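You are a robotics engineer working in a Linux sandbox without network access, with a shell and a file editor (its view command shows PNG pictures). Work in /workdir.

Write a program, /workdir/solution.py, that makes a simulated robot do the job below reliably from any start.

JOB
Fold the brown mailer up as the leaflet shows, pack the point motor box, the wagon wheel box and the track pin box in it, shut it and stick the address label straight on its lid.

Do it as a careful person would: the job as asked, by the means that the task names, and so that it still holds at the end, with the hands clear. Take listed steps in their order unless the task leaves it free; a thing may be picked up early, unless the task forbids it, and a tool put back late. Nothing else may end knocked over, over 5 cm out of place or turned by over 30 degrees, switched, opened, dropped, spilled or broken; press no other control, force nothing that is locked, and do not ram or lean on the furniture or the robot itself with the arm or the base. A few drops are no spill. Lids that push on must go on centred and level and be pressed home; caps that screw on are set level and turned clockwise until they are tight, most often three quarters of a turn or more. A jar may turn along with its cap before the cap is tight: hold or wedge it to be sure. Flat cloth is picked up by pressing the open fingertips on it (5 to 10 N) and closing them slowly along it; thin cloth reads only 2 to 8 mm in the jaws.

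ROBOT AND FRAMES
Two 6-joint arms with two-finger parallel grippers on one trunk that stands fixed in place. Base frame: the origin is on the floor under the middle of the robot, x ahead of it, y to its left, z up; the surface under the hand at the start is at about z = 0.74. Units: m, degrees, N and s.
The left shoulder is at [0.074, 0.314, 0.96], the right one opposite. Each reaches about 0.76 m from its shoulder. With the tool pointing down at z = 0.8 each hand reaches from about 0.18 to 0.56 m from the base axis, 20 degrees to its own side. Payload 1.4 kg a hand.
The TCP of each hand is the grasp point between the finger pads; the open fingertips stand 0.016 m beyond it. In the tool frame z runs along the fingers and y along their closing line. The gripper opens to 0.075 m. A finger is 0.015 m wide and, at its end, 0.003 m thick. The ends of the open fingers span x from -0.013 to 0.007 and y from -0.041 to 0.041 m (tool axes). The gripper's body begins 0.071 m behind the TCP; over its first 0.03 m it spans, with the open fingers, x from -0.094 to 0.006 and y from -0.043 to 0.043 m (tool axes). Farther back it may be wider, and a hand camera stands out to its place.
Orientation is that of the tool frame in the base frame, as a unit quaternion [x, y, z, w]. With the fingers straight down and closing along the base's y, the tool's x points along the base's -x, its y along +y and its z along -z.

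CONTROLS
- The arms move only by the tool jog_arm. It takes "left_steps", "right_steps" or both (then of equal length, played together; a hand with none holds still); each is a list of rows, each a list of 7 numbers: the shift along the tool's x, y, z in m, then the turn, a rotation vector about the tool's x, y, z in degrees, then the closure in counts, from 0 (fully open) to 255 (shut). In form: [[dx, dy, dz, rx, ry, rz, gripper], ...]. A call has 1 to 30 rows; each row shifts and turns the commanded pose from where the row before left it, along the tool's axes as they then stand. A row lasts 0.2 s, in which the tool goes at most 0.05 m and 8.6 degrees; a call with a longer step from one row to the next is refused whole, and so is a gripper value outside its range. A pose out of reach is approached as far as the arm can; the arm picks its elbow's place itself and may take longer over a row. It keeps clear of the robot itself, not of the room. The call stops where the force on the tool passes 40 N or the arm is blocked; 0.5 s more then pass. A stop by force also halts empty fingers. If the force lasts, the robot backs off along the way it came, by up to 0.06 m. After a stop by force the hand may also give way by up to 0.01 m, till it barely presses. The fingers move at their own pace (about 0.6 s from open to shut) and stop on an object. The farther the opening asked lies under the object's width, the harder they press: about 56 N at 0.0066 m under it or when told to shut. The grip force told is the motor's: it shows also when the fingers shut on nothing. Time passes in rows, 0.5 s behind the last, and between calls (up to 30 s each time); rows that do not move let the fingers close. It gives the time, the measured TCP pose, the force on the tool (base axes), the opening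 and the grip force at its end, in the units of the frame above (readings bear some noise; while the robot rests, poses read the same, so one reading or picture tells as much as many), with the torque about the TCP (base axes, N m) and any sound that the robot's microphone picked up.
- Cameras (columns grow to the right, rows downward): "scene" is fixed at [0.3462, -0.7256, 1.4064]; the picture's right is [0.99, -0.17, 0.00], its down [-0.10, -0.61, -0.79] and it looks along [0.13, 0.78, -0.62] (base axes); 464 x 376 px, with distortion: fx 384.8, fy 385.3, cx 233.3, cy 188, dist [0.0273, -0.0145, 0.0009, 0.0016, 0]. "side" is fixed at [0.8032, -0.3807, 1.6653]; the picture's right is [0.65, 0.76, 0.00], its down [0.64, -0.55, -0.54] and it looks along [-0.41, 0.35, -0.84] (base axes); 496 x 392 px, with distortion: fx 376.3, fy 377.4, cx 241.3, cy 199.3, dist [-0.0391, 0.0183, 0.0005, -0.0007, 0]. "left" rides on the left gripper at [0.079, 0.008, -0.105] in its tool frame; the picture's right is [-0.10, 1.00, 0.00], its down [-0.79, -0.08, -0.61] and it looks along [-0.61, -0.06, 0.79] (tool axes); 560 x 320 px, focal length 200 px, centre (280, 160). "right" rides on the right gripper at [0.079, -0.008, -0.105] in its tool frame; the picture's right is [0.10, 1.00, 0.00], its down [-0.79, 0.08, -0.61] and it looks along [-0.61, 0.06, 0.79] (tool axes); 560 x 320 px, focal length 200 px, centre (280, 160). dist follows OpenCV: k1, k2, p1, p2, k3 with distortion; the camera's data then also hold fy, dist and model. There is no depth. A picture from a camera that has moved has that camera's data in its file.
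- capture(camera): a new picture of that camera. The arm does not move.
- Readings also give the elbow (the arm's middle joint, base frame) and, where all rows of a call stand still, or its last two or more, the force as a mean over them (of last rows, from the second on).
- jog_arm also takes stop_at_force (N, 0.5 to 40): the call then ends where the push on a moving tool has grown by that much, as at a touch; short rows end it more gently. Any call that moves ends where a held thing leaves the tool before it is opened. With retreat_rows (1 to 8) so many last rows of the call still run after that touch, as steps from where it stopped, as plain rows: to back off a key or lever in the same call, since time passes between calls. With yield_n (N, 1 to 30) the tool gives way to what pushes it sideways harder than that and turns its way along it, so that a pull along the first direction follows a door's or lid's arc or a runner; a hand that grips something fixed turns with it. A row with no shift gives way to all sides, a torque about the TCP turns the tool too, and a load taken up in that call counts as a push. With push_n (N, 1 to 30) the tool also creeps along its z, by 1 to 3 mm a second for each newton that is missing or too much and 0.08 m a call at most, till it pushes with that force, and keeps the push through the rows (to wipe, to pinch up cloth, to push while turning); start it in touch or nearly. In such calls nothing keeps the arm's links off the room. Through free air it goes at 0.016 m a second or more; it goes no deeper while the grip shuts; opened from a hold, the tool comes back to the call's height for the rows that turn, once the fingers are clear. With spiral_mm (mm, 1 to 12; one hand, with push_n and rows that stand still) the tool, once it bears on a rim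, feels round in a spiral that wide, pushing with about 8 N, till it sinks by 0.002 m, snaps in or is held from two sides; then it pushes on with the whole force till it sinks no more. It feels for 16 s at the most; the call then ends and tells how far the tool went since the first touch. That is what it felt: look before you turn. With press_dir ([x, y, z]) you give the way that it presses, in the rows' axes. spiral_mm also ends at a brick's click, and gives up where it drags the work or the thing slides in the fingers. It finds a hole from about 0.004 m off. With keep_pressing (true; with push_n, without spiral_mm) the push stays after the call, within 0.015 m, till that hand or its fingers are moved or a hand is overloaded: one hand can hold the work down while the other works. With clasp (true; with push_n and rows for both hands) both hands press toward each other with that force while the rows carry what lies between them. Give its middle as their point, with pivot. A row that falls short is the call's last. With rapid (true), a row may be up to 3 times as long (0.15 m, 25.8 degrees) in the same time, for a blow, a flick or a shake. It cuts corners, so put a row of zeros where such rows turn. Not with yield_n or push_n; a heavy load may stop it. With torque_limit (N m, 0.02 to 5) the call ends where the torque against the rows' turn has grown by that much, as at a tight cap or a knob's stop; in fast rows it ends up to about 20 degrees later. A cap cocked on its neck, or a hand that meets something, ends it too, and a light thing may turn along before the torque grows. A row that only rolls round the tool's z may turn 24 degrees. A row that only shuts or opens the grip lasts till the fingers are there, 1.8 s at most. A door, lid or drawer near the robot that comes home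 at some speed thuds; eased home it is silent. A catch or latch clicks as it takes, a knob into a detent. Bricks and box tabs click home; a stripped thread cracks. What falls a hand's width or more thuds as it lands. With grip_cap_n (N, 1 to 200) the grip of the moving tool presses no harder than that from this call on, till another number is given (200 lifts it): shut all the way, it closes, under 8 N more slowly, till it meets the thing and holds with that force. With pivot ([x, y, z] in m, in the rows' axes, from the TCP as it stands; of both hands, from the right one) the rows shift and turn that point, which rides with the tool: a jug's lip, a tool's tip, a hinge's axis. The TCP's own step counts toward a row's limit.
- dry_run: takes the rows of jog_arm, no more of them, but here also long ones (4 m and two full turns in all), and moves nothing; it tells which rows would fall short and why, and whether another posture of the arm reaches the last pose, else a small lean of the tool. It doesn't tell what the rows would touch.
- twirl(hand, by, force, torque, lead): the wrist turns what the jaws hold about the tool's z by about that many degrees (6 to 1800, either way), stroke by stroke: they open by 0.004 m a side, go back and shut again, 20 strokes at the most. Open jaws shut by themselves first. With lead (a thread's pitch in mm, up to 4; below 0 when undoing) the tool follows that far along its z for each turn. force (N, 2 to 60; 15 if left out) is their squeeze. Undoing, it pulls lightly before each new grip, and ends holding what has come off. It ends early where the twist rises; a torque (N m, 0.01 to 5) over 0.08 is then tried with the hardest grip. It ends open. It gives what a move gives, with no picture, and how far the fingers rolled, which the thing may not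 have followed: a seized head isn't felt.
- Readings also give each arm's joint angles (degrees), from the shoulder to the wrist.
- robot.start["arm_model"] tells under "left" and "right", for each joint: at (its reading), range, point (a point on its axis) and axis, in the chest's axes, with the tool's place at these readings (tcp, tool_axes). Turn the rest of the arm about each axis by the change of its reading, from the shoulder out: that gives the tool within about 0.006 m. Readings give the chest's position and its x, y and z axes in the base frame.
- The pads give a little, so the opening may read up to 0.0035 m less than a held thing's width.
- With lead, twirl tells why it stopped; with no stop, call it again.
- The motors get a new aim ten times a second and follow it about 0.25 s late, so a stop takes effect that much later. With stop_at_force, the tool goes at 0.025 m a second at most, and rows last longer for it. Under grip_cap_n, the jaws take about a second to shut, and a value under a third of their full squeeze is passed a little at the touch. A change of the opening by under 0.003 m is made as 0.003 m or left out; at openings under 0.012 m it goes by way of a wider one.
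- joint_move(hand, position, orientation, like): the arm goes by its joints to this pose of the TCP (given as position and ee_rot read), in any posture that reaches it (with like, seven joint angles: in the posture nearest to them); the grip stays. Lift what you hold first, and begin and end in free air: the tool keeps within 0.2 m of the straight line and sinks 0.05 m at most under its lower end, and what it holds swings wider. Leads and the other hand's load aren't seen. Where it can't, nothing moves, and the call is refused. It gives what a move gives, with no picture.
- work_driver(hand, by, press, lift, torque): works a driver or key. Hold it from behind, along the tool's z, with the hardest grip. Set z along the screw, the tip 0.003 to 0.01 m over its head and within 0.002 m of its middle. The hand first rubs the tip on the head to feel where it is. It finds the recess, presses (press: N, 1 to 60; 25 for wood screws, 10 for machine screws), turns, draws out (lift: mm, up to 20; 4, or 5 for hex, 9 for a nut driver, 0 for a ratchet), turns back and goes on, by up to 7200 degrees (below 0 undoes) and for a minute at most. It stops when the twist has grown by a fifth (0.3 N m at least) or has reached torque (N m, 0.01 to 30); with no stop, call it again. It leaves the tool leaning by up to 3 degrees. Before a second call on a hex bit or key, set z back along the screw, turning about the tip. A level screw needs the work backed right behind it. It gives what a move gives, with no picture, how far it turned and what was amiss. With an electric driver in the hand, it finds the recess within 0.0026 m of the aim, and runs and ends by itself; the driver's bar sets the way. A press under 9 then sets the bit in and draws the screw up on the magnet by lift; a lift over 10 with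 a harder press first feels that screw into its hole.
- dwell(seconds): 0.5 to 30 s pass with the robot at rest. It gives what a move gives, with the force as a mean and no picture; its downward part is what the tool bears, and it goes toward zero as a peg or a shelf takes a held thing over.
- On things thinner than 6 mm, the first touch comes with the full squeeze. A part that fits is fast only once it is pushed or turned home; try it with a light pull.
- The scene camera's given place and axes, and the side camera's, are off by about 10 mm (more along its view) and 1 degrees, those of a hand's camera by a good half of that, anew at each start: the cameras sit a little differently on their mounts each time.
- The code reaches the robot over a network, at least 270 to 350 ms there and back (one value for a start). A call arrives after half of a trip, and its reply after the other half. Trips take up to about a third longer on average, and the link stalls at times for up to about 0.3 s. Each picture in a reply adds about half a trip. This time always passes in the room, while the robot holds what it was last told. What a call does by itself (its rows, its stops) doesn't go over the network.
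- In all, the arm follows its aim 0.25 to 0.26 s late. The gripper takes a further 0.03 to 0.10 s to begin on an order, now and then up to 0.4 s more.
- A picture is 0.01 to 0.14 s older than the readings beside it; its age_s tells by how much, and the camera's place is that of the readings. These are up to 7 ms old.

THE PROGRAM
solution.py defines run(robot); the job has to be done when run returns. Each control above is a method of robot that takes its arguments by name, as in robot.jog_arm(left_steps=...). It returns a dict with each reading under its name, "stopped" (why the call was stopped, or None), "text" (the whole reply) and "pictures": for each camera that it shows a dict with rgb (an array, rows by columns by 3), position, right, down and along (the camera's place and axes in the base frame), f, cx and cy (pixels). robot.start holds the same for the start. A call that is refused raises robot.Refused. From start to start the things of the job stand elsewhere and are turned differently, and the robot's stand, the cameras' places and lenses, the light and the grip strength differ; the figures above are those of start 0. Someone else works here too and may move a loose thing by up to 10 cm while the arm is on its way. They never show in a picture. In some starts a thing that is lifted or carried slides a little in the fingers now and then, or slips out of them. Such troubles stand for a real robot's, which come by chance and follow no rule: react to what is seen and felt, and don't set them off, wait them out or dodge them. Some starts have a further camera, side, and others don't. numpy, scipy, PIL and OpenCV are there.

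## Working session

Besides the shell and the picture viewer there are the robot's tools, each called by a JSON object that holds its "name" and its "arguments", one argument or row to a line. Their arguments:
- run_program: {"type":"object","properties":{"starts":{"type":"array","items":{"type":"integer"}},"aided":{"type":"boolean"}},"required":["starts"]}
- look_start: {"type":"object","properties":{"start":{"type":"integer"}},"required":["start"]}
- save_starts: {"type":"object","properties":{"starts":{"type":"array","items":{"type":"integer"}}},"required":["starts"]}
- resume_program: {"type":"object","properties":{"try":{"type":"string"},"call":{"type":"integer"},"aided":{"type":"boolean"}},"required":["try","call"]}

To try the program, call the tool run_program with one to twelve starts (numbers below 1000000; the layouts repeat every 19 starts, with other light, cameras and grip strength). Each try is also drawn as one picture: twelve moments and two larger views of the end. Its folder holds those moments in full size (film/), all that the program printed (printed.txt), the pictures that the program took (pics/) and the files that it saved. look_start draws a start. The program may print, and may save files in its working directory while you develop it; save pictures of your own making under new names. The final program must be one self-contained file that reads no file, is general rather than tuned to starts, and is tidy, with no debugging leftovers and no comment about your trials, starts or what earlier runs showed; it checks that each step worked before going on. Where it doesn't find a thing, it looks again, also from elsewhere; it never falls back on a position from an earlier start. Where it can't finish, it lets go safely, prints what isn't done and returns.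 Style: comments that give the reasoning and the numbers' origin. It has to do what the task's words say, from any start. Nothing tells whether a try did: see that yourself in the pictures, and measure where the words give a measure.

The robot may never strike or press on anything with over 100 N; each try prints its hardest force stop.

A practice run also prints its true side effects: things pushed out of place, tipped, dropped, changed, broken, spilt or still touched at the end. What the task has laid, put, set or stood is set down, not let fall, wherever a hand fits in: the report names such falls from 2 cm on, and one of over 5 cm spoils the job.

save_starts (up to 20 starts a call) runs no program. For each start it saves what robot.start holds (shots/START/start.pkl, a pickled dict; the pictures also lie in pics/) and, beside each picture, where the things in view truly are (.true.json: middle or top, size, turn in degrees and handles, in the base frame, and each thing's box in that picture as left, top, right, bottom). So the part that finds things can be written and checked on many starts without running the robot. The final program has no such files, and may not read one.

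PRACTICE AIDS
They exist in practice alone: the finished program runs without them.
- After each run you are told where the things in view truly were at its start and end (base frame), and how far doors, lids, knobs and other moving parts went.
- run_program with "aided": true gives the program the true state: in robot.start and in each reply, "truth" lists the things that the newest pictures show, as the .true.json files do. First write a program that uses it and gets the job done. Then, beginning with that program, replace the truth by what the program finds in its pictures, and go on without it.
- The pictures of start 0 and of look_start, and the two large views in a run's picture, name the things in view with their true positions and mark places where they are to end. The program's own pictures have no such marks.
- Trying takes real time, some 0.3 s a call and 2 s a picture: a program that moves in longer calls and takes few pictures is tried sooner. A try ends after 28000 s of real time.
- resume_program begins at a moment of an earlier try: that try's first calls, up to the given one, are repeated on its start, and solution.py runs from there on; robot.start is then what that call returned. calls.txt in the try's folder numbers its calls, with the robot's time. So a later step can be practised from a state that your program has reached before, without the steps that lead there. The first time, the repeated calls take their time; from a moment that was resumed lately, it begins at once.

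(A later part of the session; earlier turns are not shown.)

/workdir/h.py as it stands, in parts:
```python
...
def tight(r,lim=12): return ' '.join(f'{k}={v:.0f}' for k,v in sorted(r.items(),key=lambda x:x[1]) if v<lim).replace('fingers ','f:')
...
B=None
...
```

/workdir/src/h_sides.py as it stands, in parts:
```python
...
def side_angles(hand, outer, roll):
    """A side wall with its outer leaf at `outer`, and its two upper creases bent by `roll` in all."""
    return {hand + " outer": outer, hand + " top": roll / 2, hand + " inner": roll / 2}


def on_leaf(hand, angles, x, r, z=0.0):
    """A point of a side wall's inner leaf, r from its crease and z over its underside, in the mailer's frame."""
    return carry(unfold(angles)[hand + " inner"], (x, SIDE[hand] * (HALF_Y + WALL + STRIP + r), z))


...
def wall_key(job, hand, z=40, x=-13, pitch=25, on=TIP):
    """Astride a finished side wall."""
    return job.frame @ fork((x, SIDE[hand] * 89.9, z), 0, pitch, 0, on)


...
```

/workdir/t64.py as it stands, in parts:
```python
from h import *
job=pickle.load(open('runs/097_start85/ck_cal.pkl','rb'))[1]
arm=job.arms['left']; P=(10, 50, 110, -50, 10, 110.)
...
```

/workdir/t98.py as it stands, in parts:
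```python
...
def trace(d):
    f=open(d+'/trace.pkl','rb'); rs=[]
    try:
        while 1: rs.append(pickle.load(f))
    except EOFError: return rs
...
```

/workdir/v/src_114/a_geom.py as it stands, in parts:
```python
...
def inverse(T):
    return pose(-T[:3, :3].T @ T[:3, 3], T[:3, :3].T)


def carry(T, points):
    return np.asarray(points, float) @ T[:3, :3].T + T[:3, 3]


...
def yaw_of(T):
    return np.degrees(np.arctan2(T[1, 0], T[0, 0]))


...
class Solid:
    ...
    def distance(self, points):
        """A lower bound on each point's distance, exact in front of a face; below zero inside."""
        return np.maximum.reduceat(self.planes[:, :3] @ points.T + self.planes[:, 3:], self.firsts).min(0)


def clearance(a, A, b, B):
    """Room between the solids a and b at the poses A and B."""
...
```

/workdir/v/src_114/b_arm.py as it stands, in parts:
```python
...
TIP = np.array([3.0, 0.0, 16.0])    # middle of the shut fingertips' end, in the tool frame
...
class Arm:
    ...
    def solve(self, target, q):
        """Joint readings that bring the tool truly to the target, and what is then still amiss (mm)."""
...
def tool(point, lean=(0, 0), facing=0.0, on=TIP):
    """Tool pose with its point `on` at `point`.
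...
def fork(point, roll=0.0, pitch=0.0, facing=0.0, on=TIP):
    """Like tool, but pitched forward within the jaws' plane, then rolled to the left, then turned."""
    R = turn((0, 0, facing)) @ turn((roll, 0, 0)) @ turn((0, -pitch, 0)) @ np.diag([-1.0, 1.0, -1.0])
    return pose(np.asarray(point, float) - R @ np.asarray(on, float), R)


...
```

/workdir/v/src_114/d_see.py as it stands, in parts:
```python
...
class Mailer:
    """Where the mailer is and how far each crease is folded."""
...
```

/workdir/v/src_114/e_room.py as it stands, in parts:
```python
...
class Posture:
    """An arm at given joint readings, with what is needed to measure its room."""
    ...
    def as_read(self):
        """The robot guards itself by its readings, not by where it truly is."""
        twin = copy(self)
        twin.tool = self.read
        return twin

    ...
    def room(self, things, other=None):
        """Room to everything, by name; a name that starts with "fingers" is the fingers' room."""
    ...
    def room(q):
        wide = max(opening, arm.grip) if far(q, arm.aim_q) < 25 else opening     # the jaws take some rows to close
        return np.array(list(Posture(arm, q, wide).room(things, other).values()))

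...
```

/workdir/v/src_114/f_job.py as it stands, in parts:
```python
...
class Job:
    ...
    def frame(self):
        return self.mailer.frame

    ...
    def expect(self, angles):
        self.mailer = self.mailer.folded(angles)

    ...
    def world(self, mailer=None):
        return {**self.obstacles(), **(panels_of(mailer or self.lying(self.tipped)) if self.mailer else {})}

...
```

View /workdir/v/a.png

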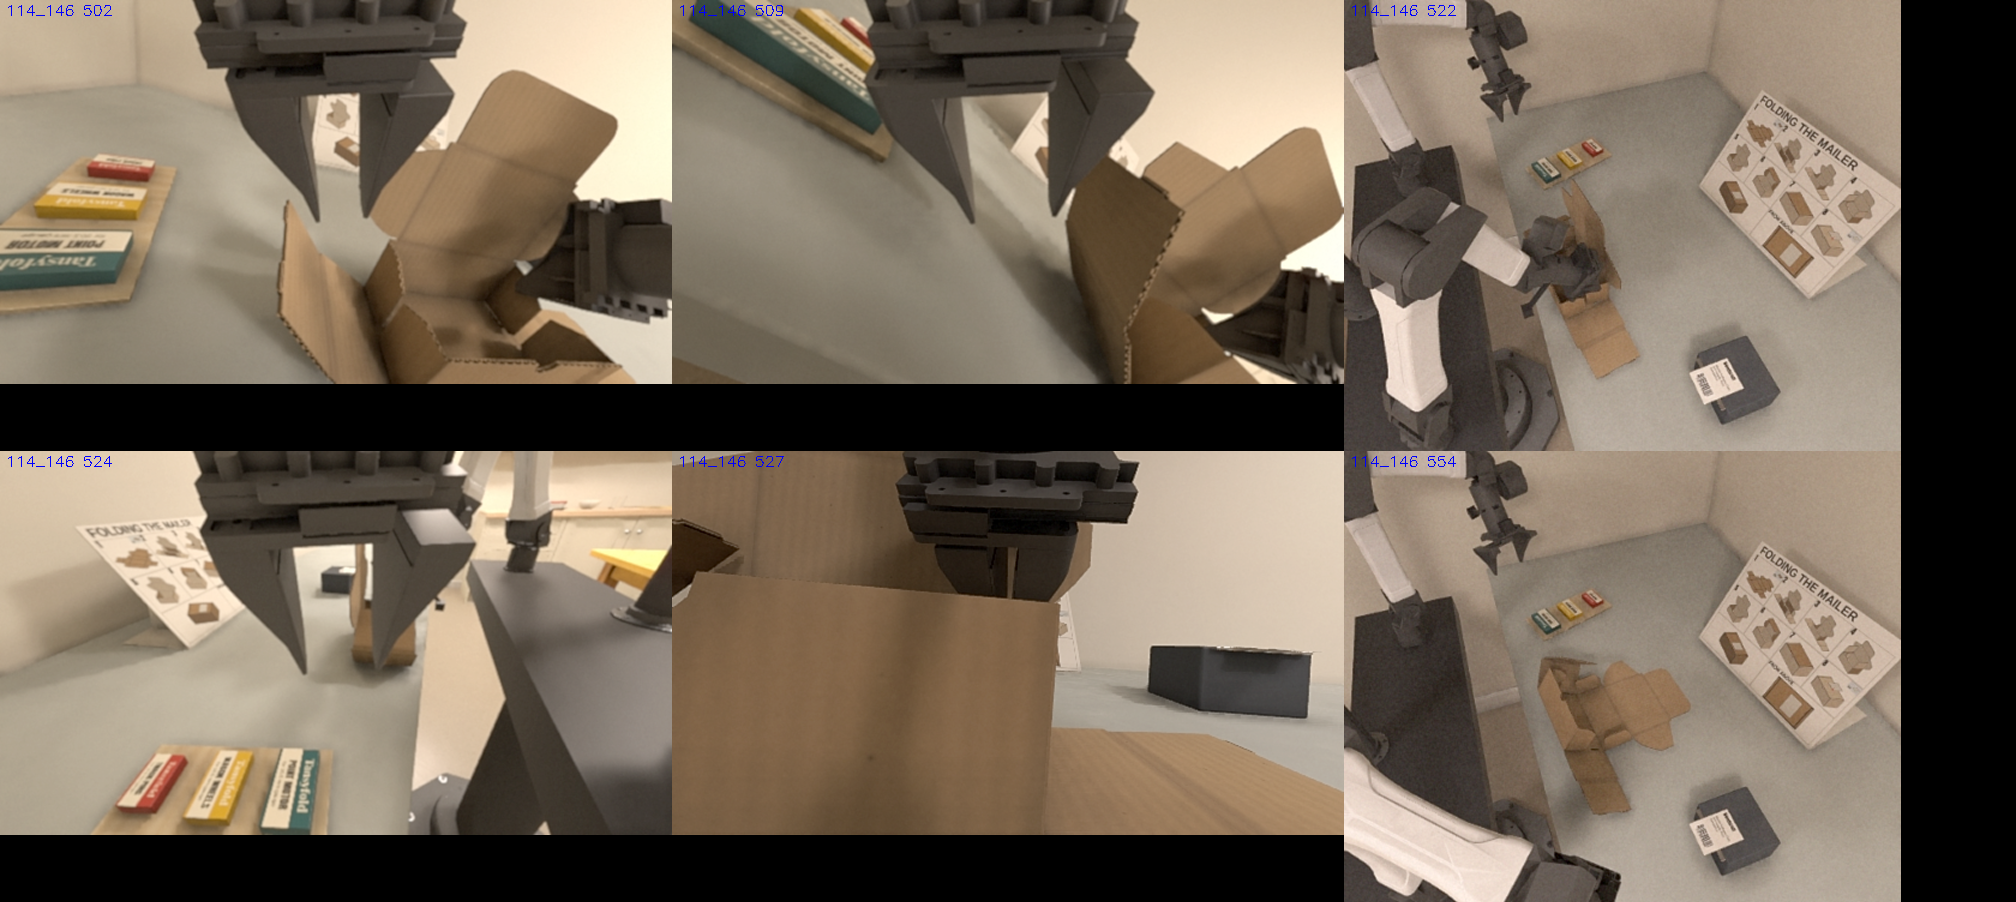

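```bash
cd /workdir && cat tr.py; sed -n 1,60p dr.py; ls runs/114_start146 | head -30; cat src/g_tray.py
```

```text
"""tr RUN_START a b [w]: trace of calls (tip in the mailer's frame, or base with w)"""
import sys
from h import *
d='runs/'+sys.argv[1].replace('_','_start'); a,b=int(sys.argv[2]),int(sys.argv[3]); f=open(d+'/trace.pkl','rb'); rs=[]
try:
    while 1: rs.append(pickle.load(f))
except EOFError: pass
I=lambda v:'['+' '.join('%d'%round(x) for x in v)+']'
for r,nx in zip(rs,rs[1:]+rs[-1:]):
    n,who,hs,A,F,heard,st=r
    if a<=n<=b:
        F=np.eye(4) if F is None or len(sys.argv)>4 else F; s=f'{n} {who}'
        for h in HANDS:
            x=A[h]; y=nx[3][h]
            if h in hs: s+=f" {h[0]}{I(carry(inverse(F)@x['now'],TIP))} F{I(x['force'])} w{x['w']:.0f} g{x['g']:.0f} lead{I(gap(x['read']@pose(TIP),y['bias']@y['before']@pose(TIP)))}"
            elif np.linalg.norm(x['force'])>4: s+=f" ({h[0]} F{I(x['force'])})"
        print(s,heard or '',(st or '')[:50])
import os; os.environ['OPENBLAS_NUM_THREADS']='1'
from h import *
import multiprocessing as mp
ENDS={'front':89,'back':37,**{f'{h} {e} ear':90 for h in HANDS for e in('front','back')}}
TRAY={**ENDS,'back':90,**side_angles('left',90,180),**side_angles('right',90,180)}
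def f(s):
    def body(job):
        first=sys.argv[1].split(',')[0]
        if first!='fold_ends':
            job.expect(ENDS if first=='fold_sides' else TRAY); job.mailer=Mailer(side_station(job,'left',-10) if first=='fold_sides' else job.station((360,0,0),(12,45,7)),job.angles)
            if first in('close','stick_label'):
                for b in job.boxes: b.frame=None
            if first=='stick_label': job.expect({'lid':90,'tuck':90,'left wing':90,'right wing':90}); job.mailer=Mailer(closing_station(job),job.angles)
        for n in sys.argv[1].split(','): getattr(lib,n)(job)
    dry(s,body)
if __name__=='__main__': mp.Pool(2).map(f,[int(x) for x in sys.argv[2:]] or range(19),1)
calls.txt
ck_back.pkl
ck_cal.pkl
ck_ears.pkl
ck_front.pkl
ck_last.pkl
ck_left.pkl
ck_twisted.pkl
film
film.png
log.txt
notes.txt
pics
printed.txt
solution.py
trace.pkl
views.pkl


# ---------------------------------------------------------------- folding the tray

FINGERS_ON_CARD = tuple("fingers " + name for name in PANELS)


def shift_mailer(job, choose, move):
    """Bring the mailer to the place that `choose` picks, by the given way of moving it."""
    def check():
        job.see()
        return np.linalg.norm(gap(job.frame, choose()) * (1, 1, 1, 1, 1, 3)) < 9

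    if choose() is not job.frame:
        job.insist("moving the mailer", lambda: move(job, job.next_stop(choose())), check, 6)


def slide(job, goal):
    """Move the blank by fingertips pressed on its side walls, which still lie flat.

    A fingertip grips card only a little better than card grips the table. So one hand drives and
    presses hard; the other is only a light pivot, for as long as the blank has to turn.
    """
    spots = {hand: (0, 128 * k, 0) for hand, k in SIDE.items()}
    pivot, driver = sorted(HANDS, key=lambda h: np.linalg.norm(carry(goal, spots[h]) - carry(job.frame, spots[h])))
    rig, arm = job.rig, job.arms[driver]

    def turned():
        return about(carry(job.frame, spots[pivot]), UP, gap(job.frame, goal)[5]) @ job.frame

    def press(hand, force, frames):
        k = SIDE[hand]
        keys = [tool((x, k * 128, 0), (forward, -12 * k), -facing * k)
                for x, forward, facing in product((0, 20, -20, 40), (12, 0, -10, 25), (0, 40, 80, 110))]
        mailers = [Mailer(frame, job.angles) for frame in frames]
        key = job.feasible(hand, [(T, [(raised(m.frame @ T, 16), m) for m in mailers]) for T in keys], 0)
        job.approach(hand, lambda: raised(job.frame @ key, 16 + job.tilt(key[0, 3])), 0)
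        job.press(hand, raised(job.frame @ key, CARD + 1), force)

    def drive(target):
        """The soft wrist trails by up to 30 mm and digs in or eases off as it does: hence short, watched steps."""
        for _ in range(10):
            tip = carry(arm.now(), TIP)
            on_card = carry(inverse(job.frame), tip)
            way = carry(target(), on_card) - tip
            if np.linalg.norm(way) < 4 or not covers(driver + " outer", on_card[None, :2], 3)[0]:
                return
            share = min(1, 28 / np.linalg.norm(way))
            step = share * way + np.clip((arm.force[2] - 14) / 3, -2.5, 5) * UP
            stopped = rig.go(driver, pose(step) @ arm.true(arm.aim_q), speed=50, slack=20, may_stop=True)
            job.mailer = Mailer(between(job.frame, target(), 0.7 * share), job.angles)
            job.see()
            if stopped:
                return

    turning = abs(gap(job.frame, goal)[5]) > 1.5
    if turning:
        press(pivot, 5, [job.frame])
    # The command leads the hand; toward the robot's stand the fingertip's creep on the card counts as well.
    way = unit(carry(goal, spots[driver]) - carry(job.frame, spots[driver]))
    press(driver, 14, [job.frame, turned(), goal, pose(30 * way + (min(50 * way[0], 0), 0, 0)) @ goal])
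    if turning:
        drive(turned)
        job.lift(pivot)
    drive(lambda: goal)
    job.lift(driver)


class Flap:
    """A panel that is raised off the table: a frame on its crease, the side (y) that it lies to, and its width."""

    def __init__(self, job, name, hand, x, y, yaw, side, width):
        self.job, self.name, self.hand, self.side, self.width = job, name, hand, side, width
        self.on_mailer = level(x, y, yaw, 0)

    @property
    def crease(self):
        return self.job.frame @ self.on_mailer

    def key(self, out, z, lean, pitch, on):
        """The hand across the crease, leaning outward, with its point `on` so far out and up."""
        return self.crease @ fork((0, self.side * out, z), -self.side * lean, pitch, 0, on)


def nip(job, flap):
    """Give a flat flap its first few degrees.

    No finger gets under card that lies on the table. So one fingertip stands hard on the crease,
    the other is squeezed against the cut edge, and the hand rocks about the first.
    """
    rig, hand, k, r, top = job.rig, flap.hand, flap.side, flap.width, 31.0
    arm, opening = job.arms[hand], min(r + 3, OPEN)
    outer, inner = TIP + (0, k * opening / 2, 0), TIP - (0, k * (opening / 2 + 1.5), 0)
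    pitch = job.feasible(hand, [(p, [(flap.key(r, 2, a, p, outer), job.mailer) for a in (6, -top)]) for p in (0, 7, 14)],
                         int(opening), FINGERS_ON_CARD, spare=25)
    edge = np.array([np.interp(pitch, (0, 3), (0, 5)), 0, 0])       # pitched, the tip stands on its corner

    job.approach(hand, lambda: flap.key(r + 6, 12, 6, pitch, outer), opening)
    rig.touch(hand, flap.key(r + 6, 0, 6, pitch, outer + edge), outer + edge)
    rig.go(hand, flap.key(r + 6, 0.5, 6, pitch, outer + edge), flap.key(r - 1.5, 0.5, 6, pitch, outer + edge), speed=20, on=outer)
    stance = flap.key(r - 1, 0, np.degrees(CARD / opening), pitch, outer + edge)
    rig.go(hand, arm.pressing(stance, -8 * UP, TIP), arm.pressing(stance, -24 * UP, 0.8 * inner + 0.2 * outer), speed=25)
    for less in (6, 9, 12, 15):     # beyond about 10 N the inner tip would slip
        rig.grasp(hand, opening - less, may_stop=True)
        if arm.squeeze > 5.5:
            break

    def rocked(angle):
        T = about(carry(stance, inner), flap.crease[:3, 0], k * angle) @ stance
        return arm.pressing(T, -np.interp(angle, (0, 14), (24, 21)) * UP, inner)

    rig.go(hand, *map(rocked, np.linspace(0, top, 4)[1:]), speed=25, on=inner, slack=25, may_stop=True)
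    rig.go(hand, rocked(0.4 * top), speed=25, on=inner, slack=25, may_stop=True)
    rig.grasp(hand, min(opening + 4, OPEN))
    here, away = arm.now(), k * flap.crease[:3, 1]
    rig.go(hand, here, pose(4 * away + 6 * UP) @ here, pose(6 * away + 25 * UP) @ here, speed=40, slack=25)
    job.see(hand, {flap.name: (-1, 20)}, least=2, doubt=1.2)


def fold_key(flap, angle, top, opening, lean, pitches):
    """The hand whose outer pad carries the flap at this angle, on the way from where it rests to `top`."""
    r = flap.width
    depth = np.clip((r * sind(flap.job.angles[flap.name]) - 1) / cosd(lean), 6, 14)
    # At first the flap's edge rests on the pad; once the flap is steeper than the finger, the tip bears on its face.
    steep = angle > 90 - lean
    out = r - np.interp(angle, (90 - lean, 110 - lean), (depth, max(depth, 13))) if steep else r
    return flap.key(out * cosd(angle) + CARD / 2 * sind(angle), out * sind(angle) + CARD / 2 * (1 - cosd(angle)),
                    np.interp(angle, (90 - lean, max(top, 100)), (lean, 0)), np.interp(angle, (15, 85), pitches),
                    TIP + (0, flap.side * opening / 2, 0 if steep else -depth))


def fold(job, flap, top, spots, opening, force, pitches=(0, 0)):
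    """Get a finger under a flap that stands off the table, and bend it over to `top`; the other hand holds the blank down."""
    rig, hand, k, arm = job.rig, flap.hand, flap.side, job.arms[flap.hand]
    pad, rest = TIP + (0, k * opening / 2, 0), job.angles[flap.name]
    angles = np.linspace(max(rest, np.degrees(5.8 / flap.width)), top, 2 + int((top - rest) / 14))

    def outside(lean, out, up):
        return pose(k * out * flap.crease[:3, 1] + up * UP) @ fold_key(flap, angles[0], top, opening, lean, pitches)

    def pushed(angle, force):
        """Low down, 1.5 N more keep the pad against the edge, which it lifts by friction."""
        push = (0, -k * (force * sind(angle) + 1.5 * cosd(angle) * (angle < 60)), force * cosd(angle))
        return arm.pressing(key(angle), flap.crease[:3, :3] @ push, pad)

    def key(angle):
        return fold_key(flap, angle, top, opening, lean, pitches)

    pitches = job.feasible(hand, [(p, [(fold_key(flap, top, top, opening, 28, p), job.mailer.folded({flap.name: top}))])
                                  for p in np.add.outer((0, 8, 16), pitches)], opening, FINGERS_ON_CARD)
    lean = job.feasible(hand, [(a, [(outside(a, 14, 0), job.mailer)]) for a in (28, 24, 20, 15)], opening, FINGERS_ON_CARD)
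    job.hold(other_hand(hand), spots, 23, [key(a) for a in angles[::-3]], [{flap.name: a} for a in angles[::-3]])
    job.approach(hand, lambda: outside(lean, 14, 12), opening)
    rig.skim(hand, outside(lean, 10, 0))
    rig.go(hand, outside(lean, -1.5, 0), speed=50, on=pad)
    rig.go(hand, *(pushed(a, force * min(1, 0.5 + (a - rest) / 60)) for a in angles[1:]), speed=60, on=pad)
    if top > 130:       # now a degree is a mm, so the blank's slip and the wrist's give are taken out
        job.expect({flap.name: top - 8})
        job.see(other_hand(hand))
        for _ in range(3):
            rig.go(hand, pose(carry(key(top), pad) - carry(arm.now(), pad)) @ arm.true(arm.aim_q), speed=30, on=pad)
    rig.go(hand, *(pushed(a, 0) for a in np.linspace(top, kept(top) - 15, 5)), speed=80, on=pad)
    job.expect({flap.name: kept(top)})
    rig.go(hand, pose(5 * k * flap.crease[:3, 1] + 40 * UP) @ arm.true(arm.aim_q), slack=20)
    job.lift(other_hand(hand))


def kept(peak):
    """The angle that this card keeps after a crease has been bent to `peak`; the rest springs back."""
    return 0.6 * (peak - 12)


def stand_up(job, flap, wanted, least, others=(), **how):
    """Nip and overbend a flat flap until it stands by itself at about the wanted angle."""
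    name, tops = flap.name, [10 + wanted / 0.6]

    def act():
        if job.angles[name] < 4:
            nip(job, flap)
        if job.angles[name] > wanted - 25:     # it has fallen short; it must not go too far either
            tops.append(min(tops[-1] + min((wanted - job.angles[name]) / 0.6, 7), 172))
        if job.angles[name] >= 4:
            fold(job, flap, tops[-1], **how)

    def check():
        job.see(flap.hand, {name: (0, 106), **dict.fromkeys(others, (-50, 6))}, least=3 if others else 2, doubt=2.5)
        return job.angles[name] >= least

    job.insist(f"folding the {name} panel", act, check, 10)


def ear_flap(job, hand):
    return Flap(job, hand + " back ear", hand, 87, SIDE[hand] * EAR_Y, 0, SIDE[hand], 52.1)


def ear_key(job, back, pitch, at=(95, 36)):
    """The right hand on the upright right back ear, by which the back wall is turned."""
    ear = unfold({"back": back, "right back ear": 90})["right back ear"]
    return job.frame @ fork(carry(ear, (at[0], -EAR_Y - at[1], CARD / 2)), 0, pitch, 0, (3, 0, 7))


def stroke(job, peak, at=(95, 36), pitches=range(55, 20, -3)):
    """Pinch the ear and pitch the hand with it: the grip is rigid, so the wall turns and the floor stays down.

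    The wall gets as near to `peak` as the hand's pitch allows. Returns the poses by the wall's angle, and that angle.
    """
    rig, start = job.rig, job.angles["back"]

    def pitch(angle, choices):
        options = [(p, [(withdrawn(ear_key(job, angle, p, at), d), job.mailer.folded({"back": angle})) for d in (0, 10)]) for p in choices]
        return job.feasible("right", options, 10, ("fingers right back ear", "fingers back", "fingers right outer"), 5, 0)

    last = pitch(peak, pitches)
    first = pitch(start, np.arange(max(last - peak + start, -24), last + 4, 3))
    peak = min(peak, start + last - first)

    def key(angle):
        return ear_key(job, angle, first + angle - start, at)

    job.approach("right", lambda: withdrawn(key(start), 35), 22, ranges={"back": (start - 6, start + 6)} if start else {})
    start = job.angles["back"]
    rig.go("right", key(start))
    rig.settle("right")
    rig.pinch("right", 0.8, 4.5)
    job.busy.add("right")
    rig.go("right", *(raised(key(a), -1) for a in np.linspace(start, peak, 8)[1:]), speed=50)
    job.expect({"back": peak})
    return key, peak


def raise_back(job):
    """Bend the back wall until it rests at over 33 degrees: less, and the lid's weight would tip the blank."""
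    peaks = [0]

    def act():
        if job.angles["back"] > 20 and job.frame[0, 3] < 325:      # the raised lid now clears the leaflet
            shift_mailer(job, lambda: job.station((345, 0, 0), (10, 50, 7)), slide)
        if job.tipped:
            job.hold("left", [(-30, 125), (-30, 60), (0, 140)], 10, [ear_key(job, a, a - 40) for a in (30, 60, 90)], [{}, {"back": 97}])
        else:
            job.park("left")    # the lid's wing swings up through where that hand has been holding
        key, peak = stroke(job, 97)
        peaks.append(peak)
        rest = 24 + 0.48 * (peak - 59)      # less than card keeps, for the lid hangs on it
        job.rig.go("right", *(raised(key(a), -1) for a in np.linspace(peak, rest, 5)[1:]), speed=50)
        job.expect({"back": rest})
        job.release("right", 16, 35)
        job.lift(*job.busy)

    def check():
        job.see("right", {"back": (0, 48)}, least=2, doubt=1)
        return job.angles["back"] > (33 if peaks[-1] > 94 else 38)

    job.insist("raising the back wall", act, check, 6)


def raise_front(job):
    """First up, with the floor held down close to the crease; then over, with the holding hand out of the wall's way."""
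    hand = "left" if job.frame[1, 3] > -5 else "right"
    k, how, ears = SIDE[hand], {"opening": 30, "force": 4, "pitches": (10, 40)}, [h + " front ear" for h in HANDS]
    stand_up(job, Flap(job, "front", hand, -HALF_X, 35 * k, -90 * k, -k, 72.6), 55, 35,
             spots=[(x, -k * y) for y in (35, 50) for x in (-15, -5, 5)], **how)
    stand_up(job, Flap(job, "front", hand, -HALF_X, -20 * k, -90 * k, -k, 72.6), 88.5, 86.5, ears,
             spots=[(x, -k * y) for y in (110, 130) for x in (25, 10, 40)], **how)
    # Both ears have dragged over the table and lean out alike; one that is badly seen passes for straight.
    job.expect(dict.fromkeys(ears, min(job.angles[name] for name in ears)))


def front_ear_key(job, hand, angle, out=37.0):
    """From above on a front ear, with the camera toward its crease, so that the last joint turns it."""
    k = SIDE[hand]
    ear = job.mailer.folded({hand + " front ear": angle}).panel(hand + " front ear")
    return ear @ astride((-HALF_X - 47, k * (EAR_Y + out), CARD / 2), (1, 0, 0), (0, -k, 0))


def turn_front_ear(job, hand):
    rig, name, k = job.rig, hand + " front ear", SIDE[hand]

    def key(angle):
        return front_ear_key(job, hand, angle)

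    def act():
        # The wrist does not turn as far back as the ear stands, so the closing jaws first gather the ear in.
        options = [(a, [(key(a), job.mailer)]) for a in max(job.angles[name], 0) + np.arange(0, 45, 4)]
        first, top = 4 + job.feasible(hand, options, 12, FINGERS_ON_CARD), 162

        def over():
            return pose(carry(front_ear_key(job, hand, job.angles[name], 34), TIP) - carry(key(first), TIP)) @ key(first)

        if other_hand(hand) not in job.busy:
            job.hold(other_hand(hand), [(0, -k * 130), (-15, -k * 150)], 16, [key(a) for a in (first, 60, 110, 140, top)],
                     [{}, {"back": 90}])
        job.lift(*job.busy & {hand})    # not before, for with an ear in the blank would tip
        span = (-50 if job.angles[name] < 30 else job.angles[name] - 20, job.angles[name] + 20)
        job.approach(hand, lambda: withdrawn(over(), 45), 50, ranges={name: span}, doubt=4)
        rig.go(hand, over(), (key(first), 12), speed=50)
        rig.pinch(hand, 0.8, 4.5)
        rig.go(hand, *map(key, np.linspace(first, top, 13)[1:]))
        rig.wait(1)
        rig.go(hand, *map(key, np.linspace(top, 90, 7)[1:]))
        job.expect({name: 90})
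        job.release(hand)

    def check():
        job.see(hand, {"front": (76, 100), name: (-50, 110)}, least=2)
        return job.angles[name] > 82

    job.insist(f"turning the {name} in", act, check)


def take_front(job, hand, goal, y=24, pitches=(0, 15, 30, -15)):
    """Pinch the upright front wall, in a way that reaches to the goal as well; returns the hand's pose on the mailer."""
    k, ends = SIDE[hand], (job.mailer, Mailer(goal, job.angles))
    keys = [unfold(job.angles)["front"] @ astride((-HALF_X - 48, y * k, CARD / 2), (cosd(p), -k * sind(p), 0), (0, k, 0)) for p in pitches]
    key = job.feasible(hand, [(T, [(withdrawn(m.frame @ T, d), m) for m in ends for d in (0, 45)]) for T in keys], 48, FINGERS_ON_CARD)
    if not job.busy:
        job.see()
    if job.tipped or job.busy == {hand}:
        job.hold(other_hand(hand), [(20, -k * 140)], 10, [job.frame @ key])
    job.lift(*job.busy & {hand})
    job.approach(hand, lambda: withdrawn(job.frame @ key, 45), 48)     # wide, for the wall may lean by 20 degrees
    job.rig.go(hand, job.frame @ key)
    job.rig.pinch(hand, 0.8, 4.5)
    job.lift(*job.busy)
    job.busy.add(hand)
    return key


def drag(job, goal):
    """Move the mailer by its front wall."""
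    hand = HANDS[int(job.frame[1, 3] + goal[1, 3] < -60)]
    key = take_front(job, hand, goal)
    carry_along(job, hand, lambda: job.frame @ key, goal)
    job.release(hand, 36)


def carry_along(job, hand, key, goal):
    """Take the mailer by a wall to the goal, 3 mm off the table: dragged under the arm's weight, the wall would bend."""
    keys, start = [], job.frame
    for t in (0, 0.25, 0.5, 0.75, 1):
        job.mailer = Mailer(between(start, goal, t), job.angles)
        keys.append(raised(key(), 3))
    job.rig.go(hand, *keys, speed=70)
    job.rig.settle(hand, 1.5)
    job.rig.go(hand, key(), speed=25)


def fold_ends(job):
    """Front and back walls up and the four ears in."""
    nips = [(ear_flap(job, hand).key(58, 0, 28, 0, TIP + (0, k * 27, 0)), 55) for hand, k in SIDE.items()]
    nips = [(inverse(job.frame) @ T, w) for T, w in nips]
    shift_mailer(job, lambda: job.station((345, 0, 0), (18, 40, 7), hands=nips), slide)
    for hand, k in SIDE.items():
        stand_up(job, ear_flap(job, hand), 90, 82, spots=[(90, -k * 45), (40, -k * 50), (30, -k * 125)], opening=50, force=2)
    B_MARK(job, "ears")
    raise_back(job)
    shift_mailer(job, lambda: job.station((430, 0, 0), (12, 45, 7), [{"back": 33}], front=138), slide)
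    job.expect({"back": job.angles["back"] - 4})    # the jolts of sliding let the lid sink
    B_MARK(job, "back")
    raise_front(job)
    B_MARK(job, "front")
    shift_mailer(job, lambda: side_station(job, "left", -10), drag)
    for hand in HANDS:
        turn_front_ear(job, hand)
    B_MARK(job, "twisted")
```

```bash
cd /workdir && cat > t100.py <<'EOF'
import sys
from h import *
def load(tag):
    d='runs/'+tag.replace('_','_start'); f=open(d+'/trace.pkl','rb'); rs=[]
    try:
        while 1: rs.append(pickle.load(f))
    except EOFError: pass
    return rs
if __name__=='__main__':
    rs=load('114_146'); print(rs[300][3]['left'].keys())
EOF
python3 t100.py; grep -n "def \|^class " h.py | head -50; sed -n '/def dry/,/^def /p' h.py | head -70
```

```text
dict_keys(['now', 'read', 'q', 'force', 'w', 'g', 'before', 'bias', 'trim'])
11:def tight(r,lim=12): return ' '.join(f'{k}={v:.0f}' for k,v in sorted(r.items(),key=lambda x:x[1]) if v<lim).replace('fingers ','f:')
12:def _vstate(v):
15:def _vset(v,d):
18:def _tset(t,d):
22:class Rec:
23:    def __init__(s,robot,n=0):
25:    def eat(s,r):
27:    def __getattr__(s,n):
29:        def f(**k):
37:    def p(s,*a): print(*[round(float(x),1) if isinstance(x,(float,np.floating)) else x for x in a],file=s.f,flush=True)
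38:    def true_angles(s,since=-1): return {TN[n]:t['now'] for n,t in s.T.items() if 'now' in t and t['n']>since and n in TN}
39:    def true_frame(s,n='brown mailer',a=90):
42:def log(*a): B.p(*a) if B else print(*a)
45:def look(rig,c):
51:def see(job,first=None,ranges=None,*a,**k):
63:def check(job,tag):
67:def runner(robot,body,ck=None):
77:def records(d):
82:def bright(v,k=1): return cv2.resize((255*(v.rgb/255.)**0.75).astype(np.uint8),None,fx=k,fy=k,interpolation=cv2.INTER_CUBIC)
83:def sheet(ims,cols=2,path='/workdir/v/a.png'):
87:def dbg(v,k=1):
92:def tframe(T,n='brown mailer',a=90):
97:def play(rig,paths,*a,**k):
116:def note(rig,reply):
123:def slid():
129:def go(rig,h,*keys,**k):
135:def touch(rig,h,*a,**k):
140:class DryRobot:
142:def dry(s,body,d=None,lim=6):
145:    def fake(paths,*a,**k):
155:    def fsee(first=None,ranges=None,**k):
164:def layout(s):
167:def pick(robot,cases):
def dry(s,body,d=None,lim=6):
    """kinematic dry run from a calibrated job"""
    job=pickle.load(open(d,'rb'))[1] if d else layout(s); rig=job.rig; rig.robot=DryRobot; rig.robot.start=pickle.load(open(f'/workdir/shots/{s%19}/start.pkl','rb')); worst={}
    def fake(paths,*a,**k):
        f=sys._getframe(1)
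        while f.f_code.co_filename.endswith(('b_arm.py','/h.py')): f=f.f_back
        for i in range(max(map(len,paths.values()))):
            for h,p in paths.items():
                a=rig.arms[h]; a.q,a.grip=p[min(i,len(p)-1)]; a.aim_q=a.q; a.opening=a.opening if a.load else a.grip; a.command=a.read=a.chain(a.q)[0]; a.force=np.zeros(3); a.squeeze=9
            if i%2==0:
              for h in paths:
                for n,v in job.room(h,rig.arms[h].q,rig.arms[h].grip).items():
                    if n!='fingers table' and n not in FINGERS_ON_CARD and v<lim and not(f.f_code.co_name in('take_box','put_box','peel_label') and n.startswith('fingers')) and not(f.f_code.co_name in('roll_side','seat_wall') and n.split()[-1] in('inner','top','outer')) and not(n in PANELS and h in job.busy and f.f_code.co_qualname.split('.')[0] in('raise_back','slide')): key=f.f_code.co_qualname.split('.<')[0]+':'+h[0]+':'+n; worst[key]=min(v,worst.get(key,99))
    def fsee(first=None,ranges=None,**k):
        creases=ranges or {}
        if sys._getframe(1).f_code.co_name=='drive': L=sys._getframe(1).f_locals; job.mailer=Mailer(between(job.frame,L['target'](),.3*L['share']/(1-.7*L['share'])),job.angles)
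        if sys._getframe(1).f_code.co_name=='nip': job.expect({c:8 for c in creases})
        if 'left front ear' in creases and 'right front ear' in creases and job.angles['front']>80: job.expect({'left front ear':-30,'right front ear':-30})
    rig.play=fake; rig.wait=rig.bear=lambda *a,**k:setattr(rig,"clicks",rig.clicks+2); rig.touch=lambda h,T,*a,**k:rig.go(h,T); rig.pinch=lambda h,a,b,**k:rig.grasp(h,a+5 if a>20 else 0); job.see=fsee; job.spot=lambda *a,**k:None; lib.on_feeder=lambda j:sys._getframe(1).f_code.co_name=='act'; lib.label_on_lid=lambda j:j.frame; lib.seen_inside=lambda *a:True; rig.look=lambda c:None; Thing.find=lambda t,*a,**k:not setattr(t,'quality',1); Thing.slid=lambda *a:np.zeros(3); out=MARKS; out.clear()
    try: body(job)
    except Exception as e: out.append(' '.join(traceback.format_exc().split())[-200:] if not isinstance(e,Defeat) else 'DEFEAT '+str(e))
    print(s,' '.join(out),'|',tight(worst,lim),flush=True); return job
def layout(s):
```

```bash
cd /workdir && cat > t101.py <<'EOF'
import sys,glob
from h import *
from t100 import load
def parts(A,B):
    links = np.linalg.norm(A.balls[:, None] - B.balls, axis=2) - A.radii[:, None] - B.radii
    i,k=np.unravel_index(links.argmin(),links.shape)
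    o={f'L{i}-R{k}':links.min()}
    for a,s in enumerate(A.solids):
        for b,t in enumerate(B.solids): o[f'Ls{a}-Rs{b}']=clearance(s,A.tool,t,B.tool)
        d=s.distance(carry(inverse(A.tool),B.balls))-B.radii; o[f'Ls{a}-R{d.argmin()}']=d.min()
        d=B.solids[a].distance(carry(inverse(B.tool),A.balls))-A.radii; o[f'L{d.argmin()}-Rs{a}']=d.min()
    return ' '.join(f'{k}={v:.0f}' for k,v in sorted(o.items(),key=lambda x:x[1])[:3])
for d in sorted(glob.glob('runs/11[14]_start*')):
    tag=d[5:].replace('start',''); rs=load(tag); job=pickle.load(open(d+'/ck_cal.pkl','rb'))[1]
    last=None;out=[]
    for r,nx in zip(rs,rs[1:]):
        n,who,hs,A,F,heard,st=r
        if who.startswith('roll_side:92') and not nx[1].startswith('roll_side:92') or who.startswith('seat_wall') and not last.startswith(('seat_wall','settle','grasp','bear')):
            P=[Posture(job.arms[h],A[h]['q'],A[h]['w']).as_read() for h in HANDS]
            if 'left' in hs: print(tag,n,who[:12],F[:2,3].round(),round(yaw_of(F)),parts(*P),'| Rtool z',P[1].tool[:3,2].round(2),'L',P[0].tool[:3,2].round(2))
        last=who
EOF
python3 t101.py | head -70
```

```text
111_128 575 roll_side:92 [368. -30.] 2 Ls0-Rs0=42 L19-Rs0=57 L19-R19=65 | Rtool z [ 0.7 -0.  -0.7] L [ 0.4  0.  -0.9]
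111_129 546 roll_side:92 [365. -11.] 3 Ls0-Rs0=44 L19-Rs0=56 L19-R19=63 | Rtool z [ 0.7  0.  -0.7] L [ 0.4  0.1 -0.9]
111_130 515 roll_side:92 [372. -15.] 2 Ls0-Rs0=29 L19-R19=43 L19-Rs1=54 | Rtool z [ 0.7 -0.  -0.7] L [ 0.5  0.  -0.9]
111_131 561 roll_side:92 [367. -12.] 3 Ls0-Rs0=34 L19-R19=56 L19-Rs0=63 | Rtool z [ 0.7 -0.  -0.7] L [ 0.5 -0.  -0.9]
111_132 476 roll_side:92 [366. -10.] 4 Ls0-Rs0=35 L19-Rs0=48 L19-R19=52 | Rtool z [ 0.8 -0.  -0.7] L [ 0.4  0.  -0.9]
111_133 450 roll_side:92 [365. -13.] 3 L19-Rs0=45 L19-R19=49 L19-Rs1=54 | Rtool z [ 0.8 -0.  -0.6] L [ 0.5  0.  -0.9]
111_134 503 roll_side:92 [364.  -3.] 0 Ls1-Rs0=28 Ls0-Rs0=42 L19-R19=60 | Rtool z [ 0.8 -0.1 -0.7] L [ 0.4 -0.  -0.9]
111_135 592 roll_side:92 [366. -17.] 2 Ls0-Rs0=46 L19-Rs0=55 L19-R19=59 | Rtool z [ 0.8 -0.  -0.6] L [ 0.5  0.1 -0.9]
111_137 532 roll_side:92 [364.  -9.] 1 L19-Rs0=40 L19-R19=45 L19-Rs1=51 | Rtool z [ 0.8 -0.  -0.6] L [ 0.5 -0.  -0.9]
111_138 556 roll_side:92 [378. -16.] 7 L19-Rs0=45 L19-Rs1=49 L19-R19=53 | Rtool z [ 0.8  0.1 -0.5] L [ 0.5  0.  -0.9]
111_139 516 roll_side:92 [368. -57.] 2 L19-R19=39 L19-Rs1=50 Ls1-Rs0=57 | Rtool z [ 0.8 -0.  -0.7] L [ 0.5 -0.  -0.9]
114_140 492 roll_side:92 [368. -17.] 2 Ls0-Rs0=46 L19-Rs0=57 L19-R19=64 | Rtool z [ 0.7 -0.  -0.7] L [ 0.4  0.  -0.9]
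114_141 548 roll_side:92 [370. -16.] 4 Ls0-Rs0=31 L19-Rs0=48 L19-R19=50 | Rtool z [ 0.8  0.  -0.7] L [ 0.5  0.  -0.9]
114_142 577 roll_side:92 [360. -29.] 1 Ls0-Rs0=28 L19-R19=47 Ls0-R22=53 | Rtool z [ 0.7 -0.1 -0.7] L [ 0.5 -0.1 -0.9]
114_142 601 roll_side:92 [365. -29.] -3 Ls0-Rs0=34 L19-R19=56 Ls0-R22=62 | Rtool z [ 0.8 -0.1 -0.7] L [ 0.5 -0.1 -0.9]
114_143 533 roll_side:92 [370. -11.] -1 Ls0-Rs0=41 L19-Rs0=64 L19-R19=72 | Rtool z [ 0.8 -0.  -0.6] L [ 0.4 -0.  -0.9]
114_144 520 roll_side:92 [369. -14.] 3 Ls0-Rs0=27 L19-Rs0=47 L19-R19=53 | Rtool z [ 0.8  0.  -0.7] L [ 0.5 -0.  -0.9]
114_145 567 roll_side:92 [366. -14.] 2 L19-R19=44 L19-Rs1=55 L19-Rs0=56 | Rtool z [ 0.8 -0.  -0.6] L [ 0.5 -0.  -0.9]
114_146 518 roll_side:92 [367. -16.] 4 L19-R19=32 L19-Rs1=45 Ls0-Rs1=46 | Rtool z [ 0.8 -0.  -0.6] L [ 0.5 -0.1 -0.9]
114_146 611 roll_side:92 [371. -11.] -3 Ls0-Rs0=31 L19-Rs0=62 Ls0-Rs1=63 | Rtool z [ 0.8  0.  -0.5] L [ 0.4  0.  -0.9]
114_146 652 roll_side:92 [390.  -5.] -13 Ls1-Rs1=68 Ls0-Rs1=69 L19-Rs1=81 | Rtool z [ 0.8  0.  -0.6] L [ 0.5 -0.1 -0.9]
114_147 533 roll_side:92 [368. -12.] -1 Ls0-Rs0=42 L19-Rs0=67 L19-R19=73 | Rtool z [ 0.7  0.  -0.7] L [ 0.4 -0.  -0.9]
114_150 514 roll_side:92 [371. -54.] 3 Ls0-Rs0=31 L19-R19=54 L19-Rs1=64 | Rtool z [ 0.7 -0.1 -0.7] L [ 0.5 -0.1 -0.9]
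114_153 583 roll_side:92 [362.  -1.] -3 Ls1-Rs0=28 Ls0-Rs0=43 L19-Rs0=59 | Rtool z [ 0.8 -0.1 -0.6] L [ 0.4 -0.1 -0.9]
114_155 492 roll_side:92 [369. -12.] 2 Ls0-Rs0=30 L19-Rs0=49 L19-R19=53 | Rtool z [ 0.8 -0.  -0.7] L [ 0.5  0.  -0.9]
114_156 481 roll_side:92 [369. -16.] 5 L19-R19=35 L19-Rs0=39 L19-Rs1=42 | Rtool z [ 0.8 -0.  -0.6] L [ 0.5  0.  -0.9]
```

```bash
cd /workdir && cat > t102.py <<'EOF'
import sys,glob
from h import *
from t100 import load
def LL(A,B):
    links = np.linalg.norm(A.balls[:, None] - B.balls, axis=2) - A.radii[:, None] - B.radii
    return links.min()
for d in sorted(glob.glob('runs/11[014]_start*')):
    tag=d[5:].replace('start',''); rs=load(tag); job=pickle.load(open(d+'/ck_cal.pkl','rb'))[1]
    m={}
    for r in rs:
        n,who,hs,A,F,heard,st=r
        w=[x for x in ('roll_side','seat_wall') if x in who]
        if w and len(hs)==1:
            P=[Posture(job.arms[h],A[h]['q'],A[h]['w']).as_read() for h in HANDS]
            k=w[0][:4]+hs[0][0] if isinstance(hs,(list,tuple)) else w[0][:4]+list(hs)[0][0]; m[k]=min(m.get(k,999),round(LL(*P)))
    print(tag,m)
rs=load('114_146'); job=pickle.load(open('runs/114_start146/ck_twisted.pkl','rb'))[1]
r=[r for r in rs if r[0]==514][0]; A=r[3]; job.mailer=Mailer(r[4],job.angles); R=Posture(job.arms['right'],A['right']['q'],2).as_read(); arm=job.arms['left']; arm.trim=A['left']['trim']
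for pitch,lean,facing in ((25,0,0),(25,3,0),(25,6,0),(18,0,0),(12,0,0),(32,0,0),(25,0,-5),(25,0,-10)):
    point=on_leaf('left',side_angles('left',90,180),-13,59,-1); T=job.frame@fork(point,-lean,pitch,facing,TIP-(0,6,0)); q,miss=arm.solve(T,A['left']['q'])
    job.expect({**side_angles('left',90,180),'back':89})
    print(pitch,lean,facing,round(miss,1),round(LL(Posture(arm,q,12).as_read(),R)),tight(Posture(arm,q,12).room(job.world()),25))
T=wall_key(job,'left',4,22,40,TIP+(3,0,16)); q,miss=arm.solve(T,A['left']['q']); print('seat',miss,LL(Posture(arm,q,12).as_read(),R))
EOF
python3 t102.py
```

```text
110_115 {'rolll': 67, 'seatl': 62, 'rollr': 73, 'seatr': 77}
110_116 {'rolll': 53, 'seatl': 56, 'rollr': 56, 'seatr': 60}
110_117 {'rolll': 45, 'seatl': 44, 'rollr': 46, 'seatr': 53}
110_118 {'rolll': 37, 'seatl': 38, 'rollr': 39, 'seatr': 47}
110_119 {'rolll': 45, 'seatl': 43, 'rollr': 46, 'seatr': 57}
110_120 {'rolll': 35, 'seatl': 40, 'rollr': 44, 'seatr': 49}
110_121 {'rolll': 53, 'seatl': 56, 'rollr': 68, 'seatr': 70}
110_122 {'rolll': 56, 'seatl': 56, 'rollr': 53, 'seatr': 59}
110_124 {'rolll': 56, 'seatl': 57, 'rollr': 59, 'seatr': 64}
110_125 {'rolll': 46, 'seatl': 49, 'rollr': 52, 'seatr': 58}
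110_126 {'rolll': 45, 'seatl': 46, 'rollr': 46, 'seatr': 48}
110_127 {'rolll': 29, 'seatl': 29, 'rollr': 37, 'seatr': 42}
111_128 {'rolll': 62, 'seatl': 61, 'rollr': 61, 'seatr': 68}
111_129 {'rolll': 57, 'seatl': 59, 'rollr': 62, 'seatr': 70}
111_130 {'rolll': 39, 'seatl': 44, 'rollr': 47, 'seatr': 53}
111_131 {'rolll': 52, 'seatl': 56, 'rollr': 54, 'seatr': 59}
111_132 {'rolll': 51, 'seatl': 50, 'rollr': 56, 'seatr': 64}
111_133 {'rolll': 47, 'seatl': 43, 'rollr': 41, 'seatr': 49}
111_134 {'rolll': 58, 'seatl': 60, 'rollr': 69, 'seatr': 74}
111_135 {'rolll': 56, 'seatl': 56, 'rollr': 54, 'seatr': 62}
111_136 {}
111_137 {'rolll': 40, 'seatl': 40, 'rollr': 39, 'seatr': 46}
111_138 {'rolll': 49, 'seatl': 45, 'rollr': 42, 'seatr': 52}
111_139 {'rolll': 37, 'seatl': 39, 'rollr': 45, 'seatr': 49}
114_140 {'rolll': 60, 'seatl': 62, 'rollr': 65, 'seatr': 73}
114_141 {'rolll': 45, 'seatl': 48, 'rollr': 52, 'seatr': 59}
114_142 {'rolll': 47, 'seatl': 51, 'rollr': 54, 'seatr': 59}
114_143 {'rolll': 68, 'seatl': 67, 'rollr': 61, 'seatr': 64}
114_144 {'rolll': 50, 'seatl': 51, 'rollr': 50, 'seatr': 57}
114_145 {'rolll': 41, 'seatl': 43, 'rollr': 43, 'seatr': 46}
114_146 {'rolll': 31, 'seatl': 59}
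114_147 {'rolll': 70, 'seatl': 71, 'rollr': 61, 'seatr': 70}
114_150 {'rolll': 51, 'seatl': 55, 'rollr': 52, 'seatr': 58}
114_153 {'rolll': 64, 'seatl': 66, 'rollr': 70, 'seatr': 74}
114_155 {'rolll': 49, 'seatl': 50, 'rollr': 43, 'seatr': 52}
114_156 {'rolll': 33, 'seatl': 30, 'rollr': 36, 'seatr': 43}
25 0 0 0.0 32 f:left inner=1 f:left outer=1 stand=2 f:left top=3 f:left front ear=3 f:left back ear=3 f:front=8 f:lid=9 f:left wing=9 f:floor=10 left top=10 front=11 left outer=11 left inner=12 left front ear=12 left wing=13 f:table=14 lid=15
25 3 0 0.0 42 f:left inner=-2 f:left top=-1 f:left outer=1 f:left front ear=2 f:left back ear=2 stand=3 f:front=8 f:lid=9 f:left wing=9 f:floor=9 left top=10 front=11 left outer=11 left front ear=12 left inner=12 left wing=13 f:table=13 lid=15
25 6 0 0.0 52 f:left inner=-5 f:left top=-4 f:left front ear=-1 f:left outer=1 f:left back ear=2 stand=3 f:front=8 f:floor=9 f:lid=9 f:left wing=10 left top=10 left outer=11 front=11 left front ear=11 left inner=12 f:table=12 left wing=13 lid=14
18 0 0 0.0 41 f:left inner=1 f:left outer=1 f:left top=3 f:left front ear=3 lid=3 left wing=3 f:left back ear=3 f:left wing=3 f:lid=4 f:floor=9 left outer=14 left top=14 f:table=14 left inner=15 f:front=15 left front ear=16 stand=17 front=18 tuck=23
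12 0 0 0.0 52 lid=-6 left wing=-6 f:left wing=-1 f:lid=-0 f:left inner=1 f:left outer=1 f:left top=3 f:left front ear=3 f:left back ear=3 f:floor=10 tuck=14 f:table=15 left top=16 left inner=17 left outer=18 left front ear=20 f:back=20 f:front=21 front=22
32 0 0 0.1 29 f:front=1 f:left inner=1 f:left outer=1 f:left top=3 f:left front ear=3 stand=6 left top=8 left outer=8 left inner=8 f:left back ear=8 front=8 f:floor=9 left front ear=10 f:table=13 f:left wing=16 f:tuck=17 f:lid=17 lid=23 left wing=24
25 0 -5 0.0 35 f:left inner=-1 f:left outer=-1 f:left top=-0 stand=2 f:left front ear=2 f:left back ear=4 f:front=6 f:left wing=9 f:lid=9 f:floor=10 left top=10 front=10 left outer=11 left inner=12 left front ear=12 left wing=13 f:table=14 lid=15
25 0 -10 0.0 39 f:left inner=-4 f:left top=-2 f:left outer=-1 f:left front ear=-0 stand=2 f:left back ear=3 f:front=5 f:left wing=8 left wing=9 f:floor=9 f:lid=9 left top=10 front=10 left outer=11 left inner=12 left front ear=12 f:table=14 lid=14
seat 0.029432136365991693 31.228020167736233
```

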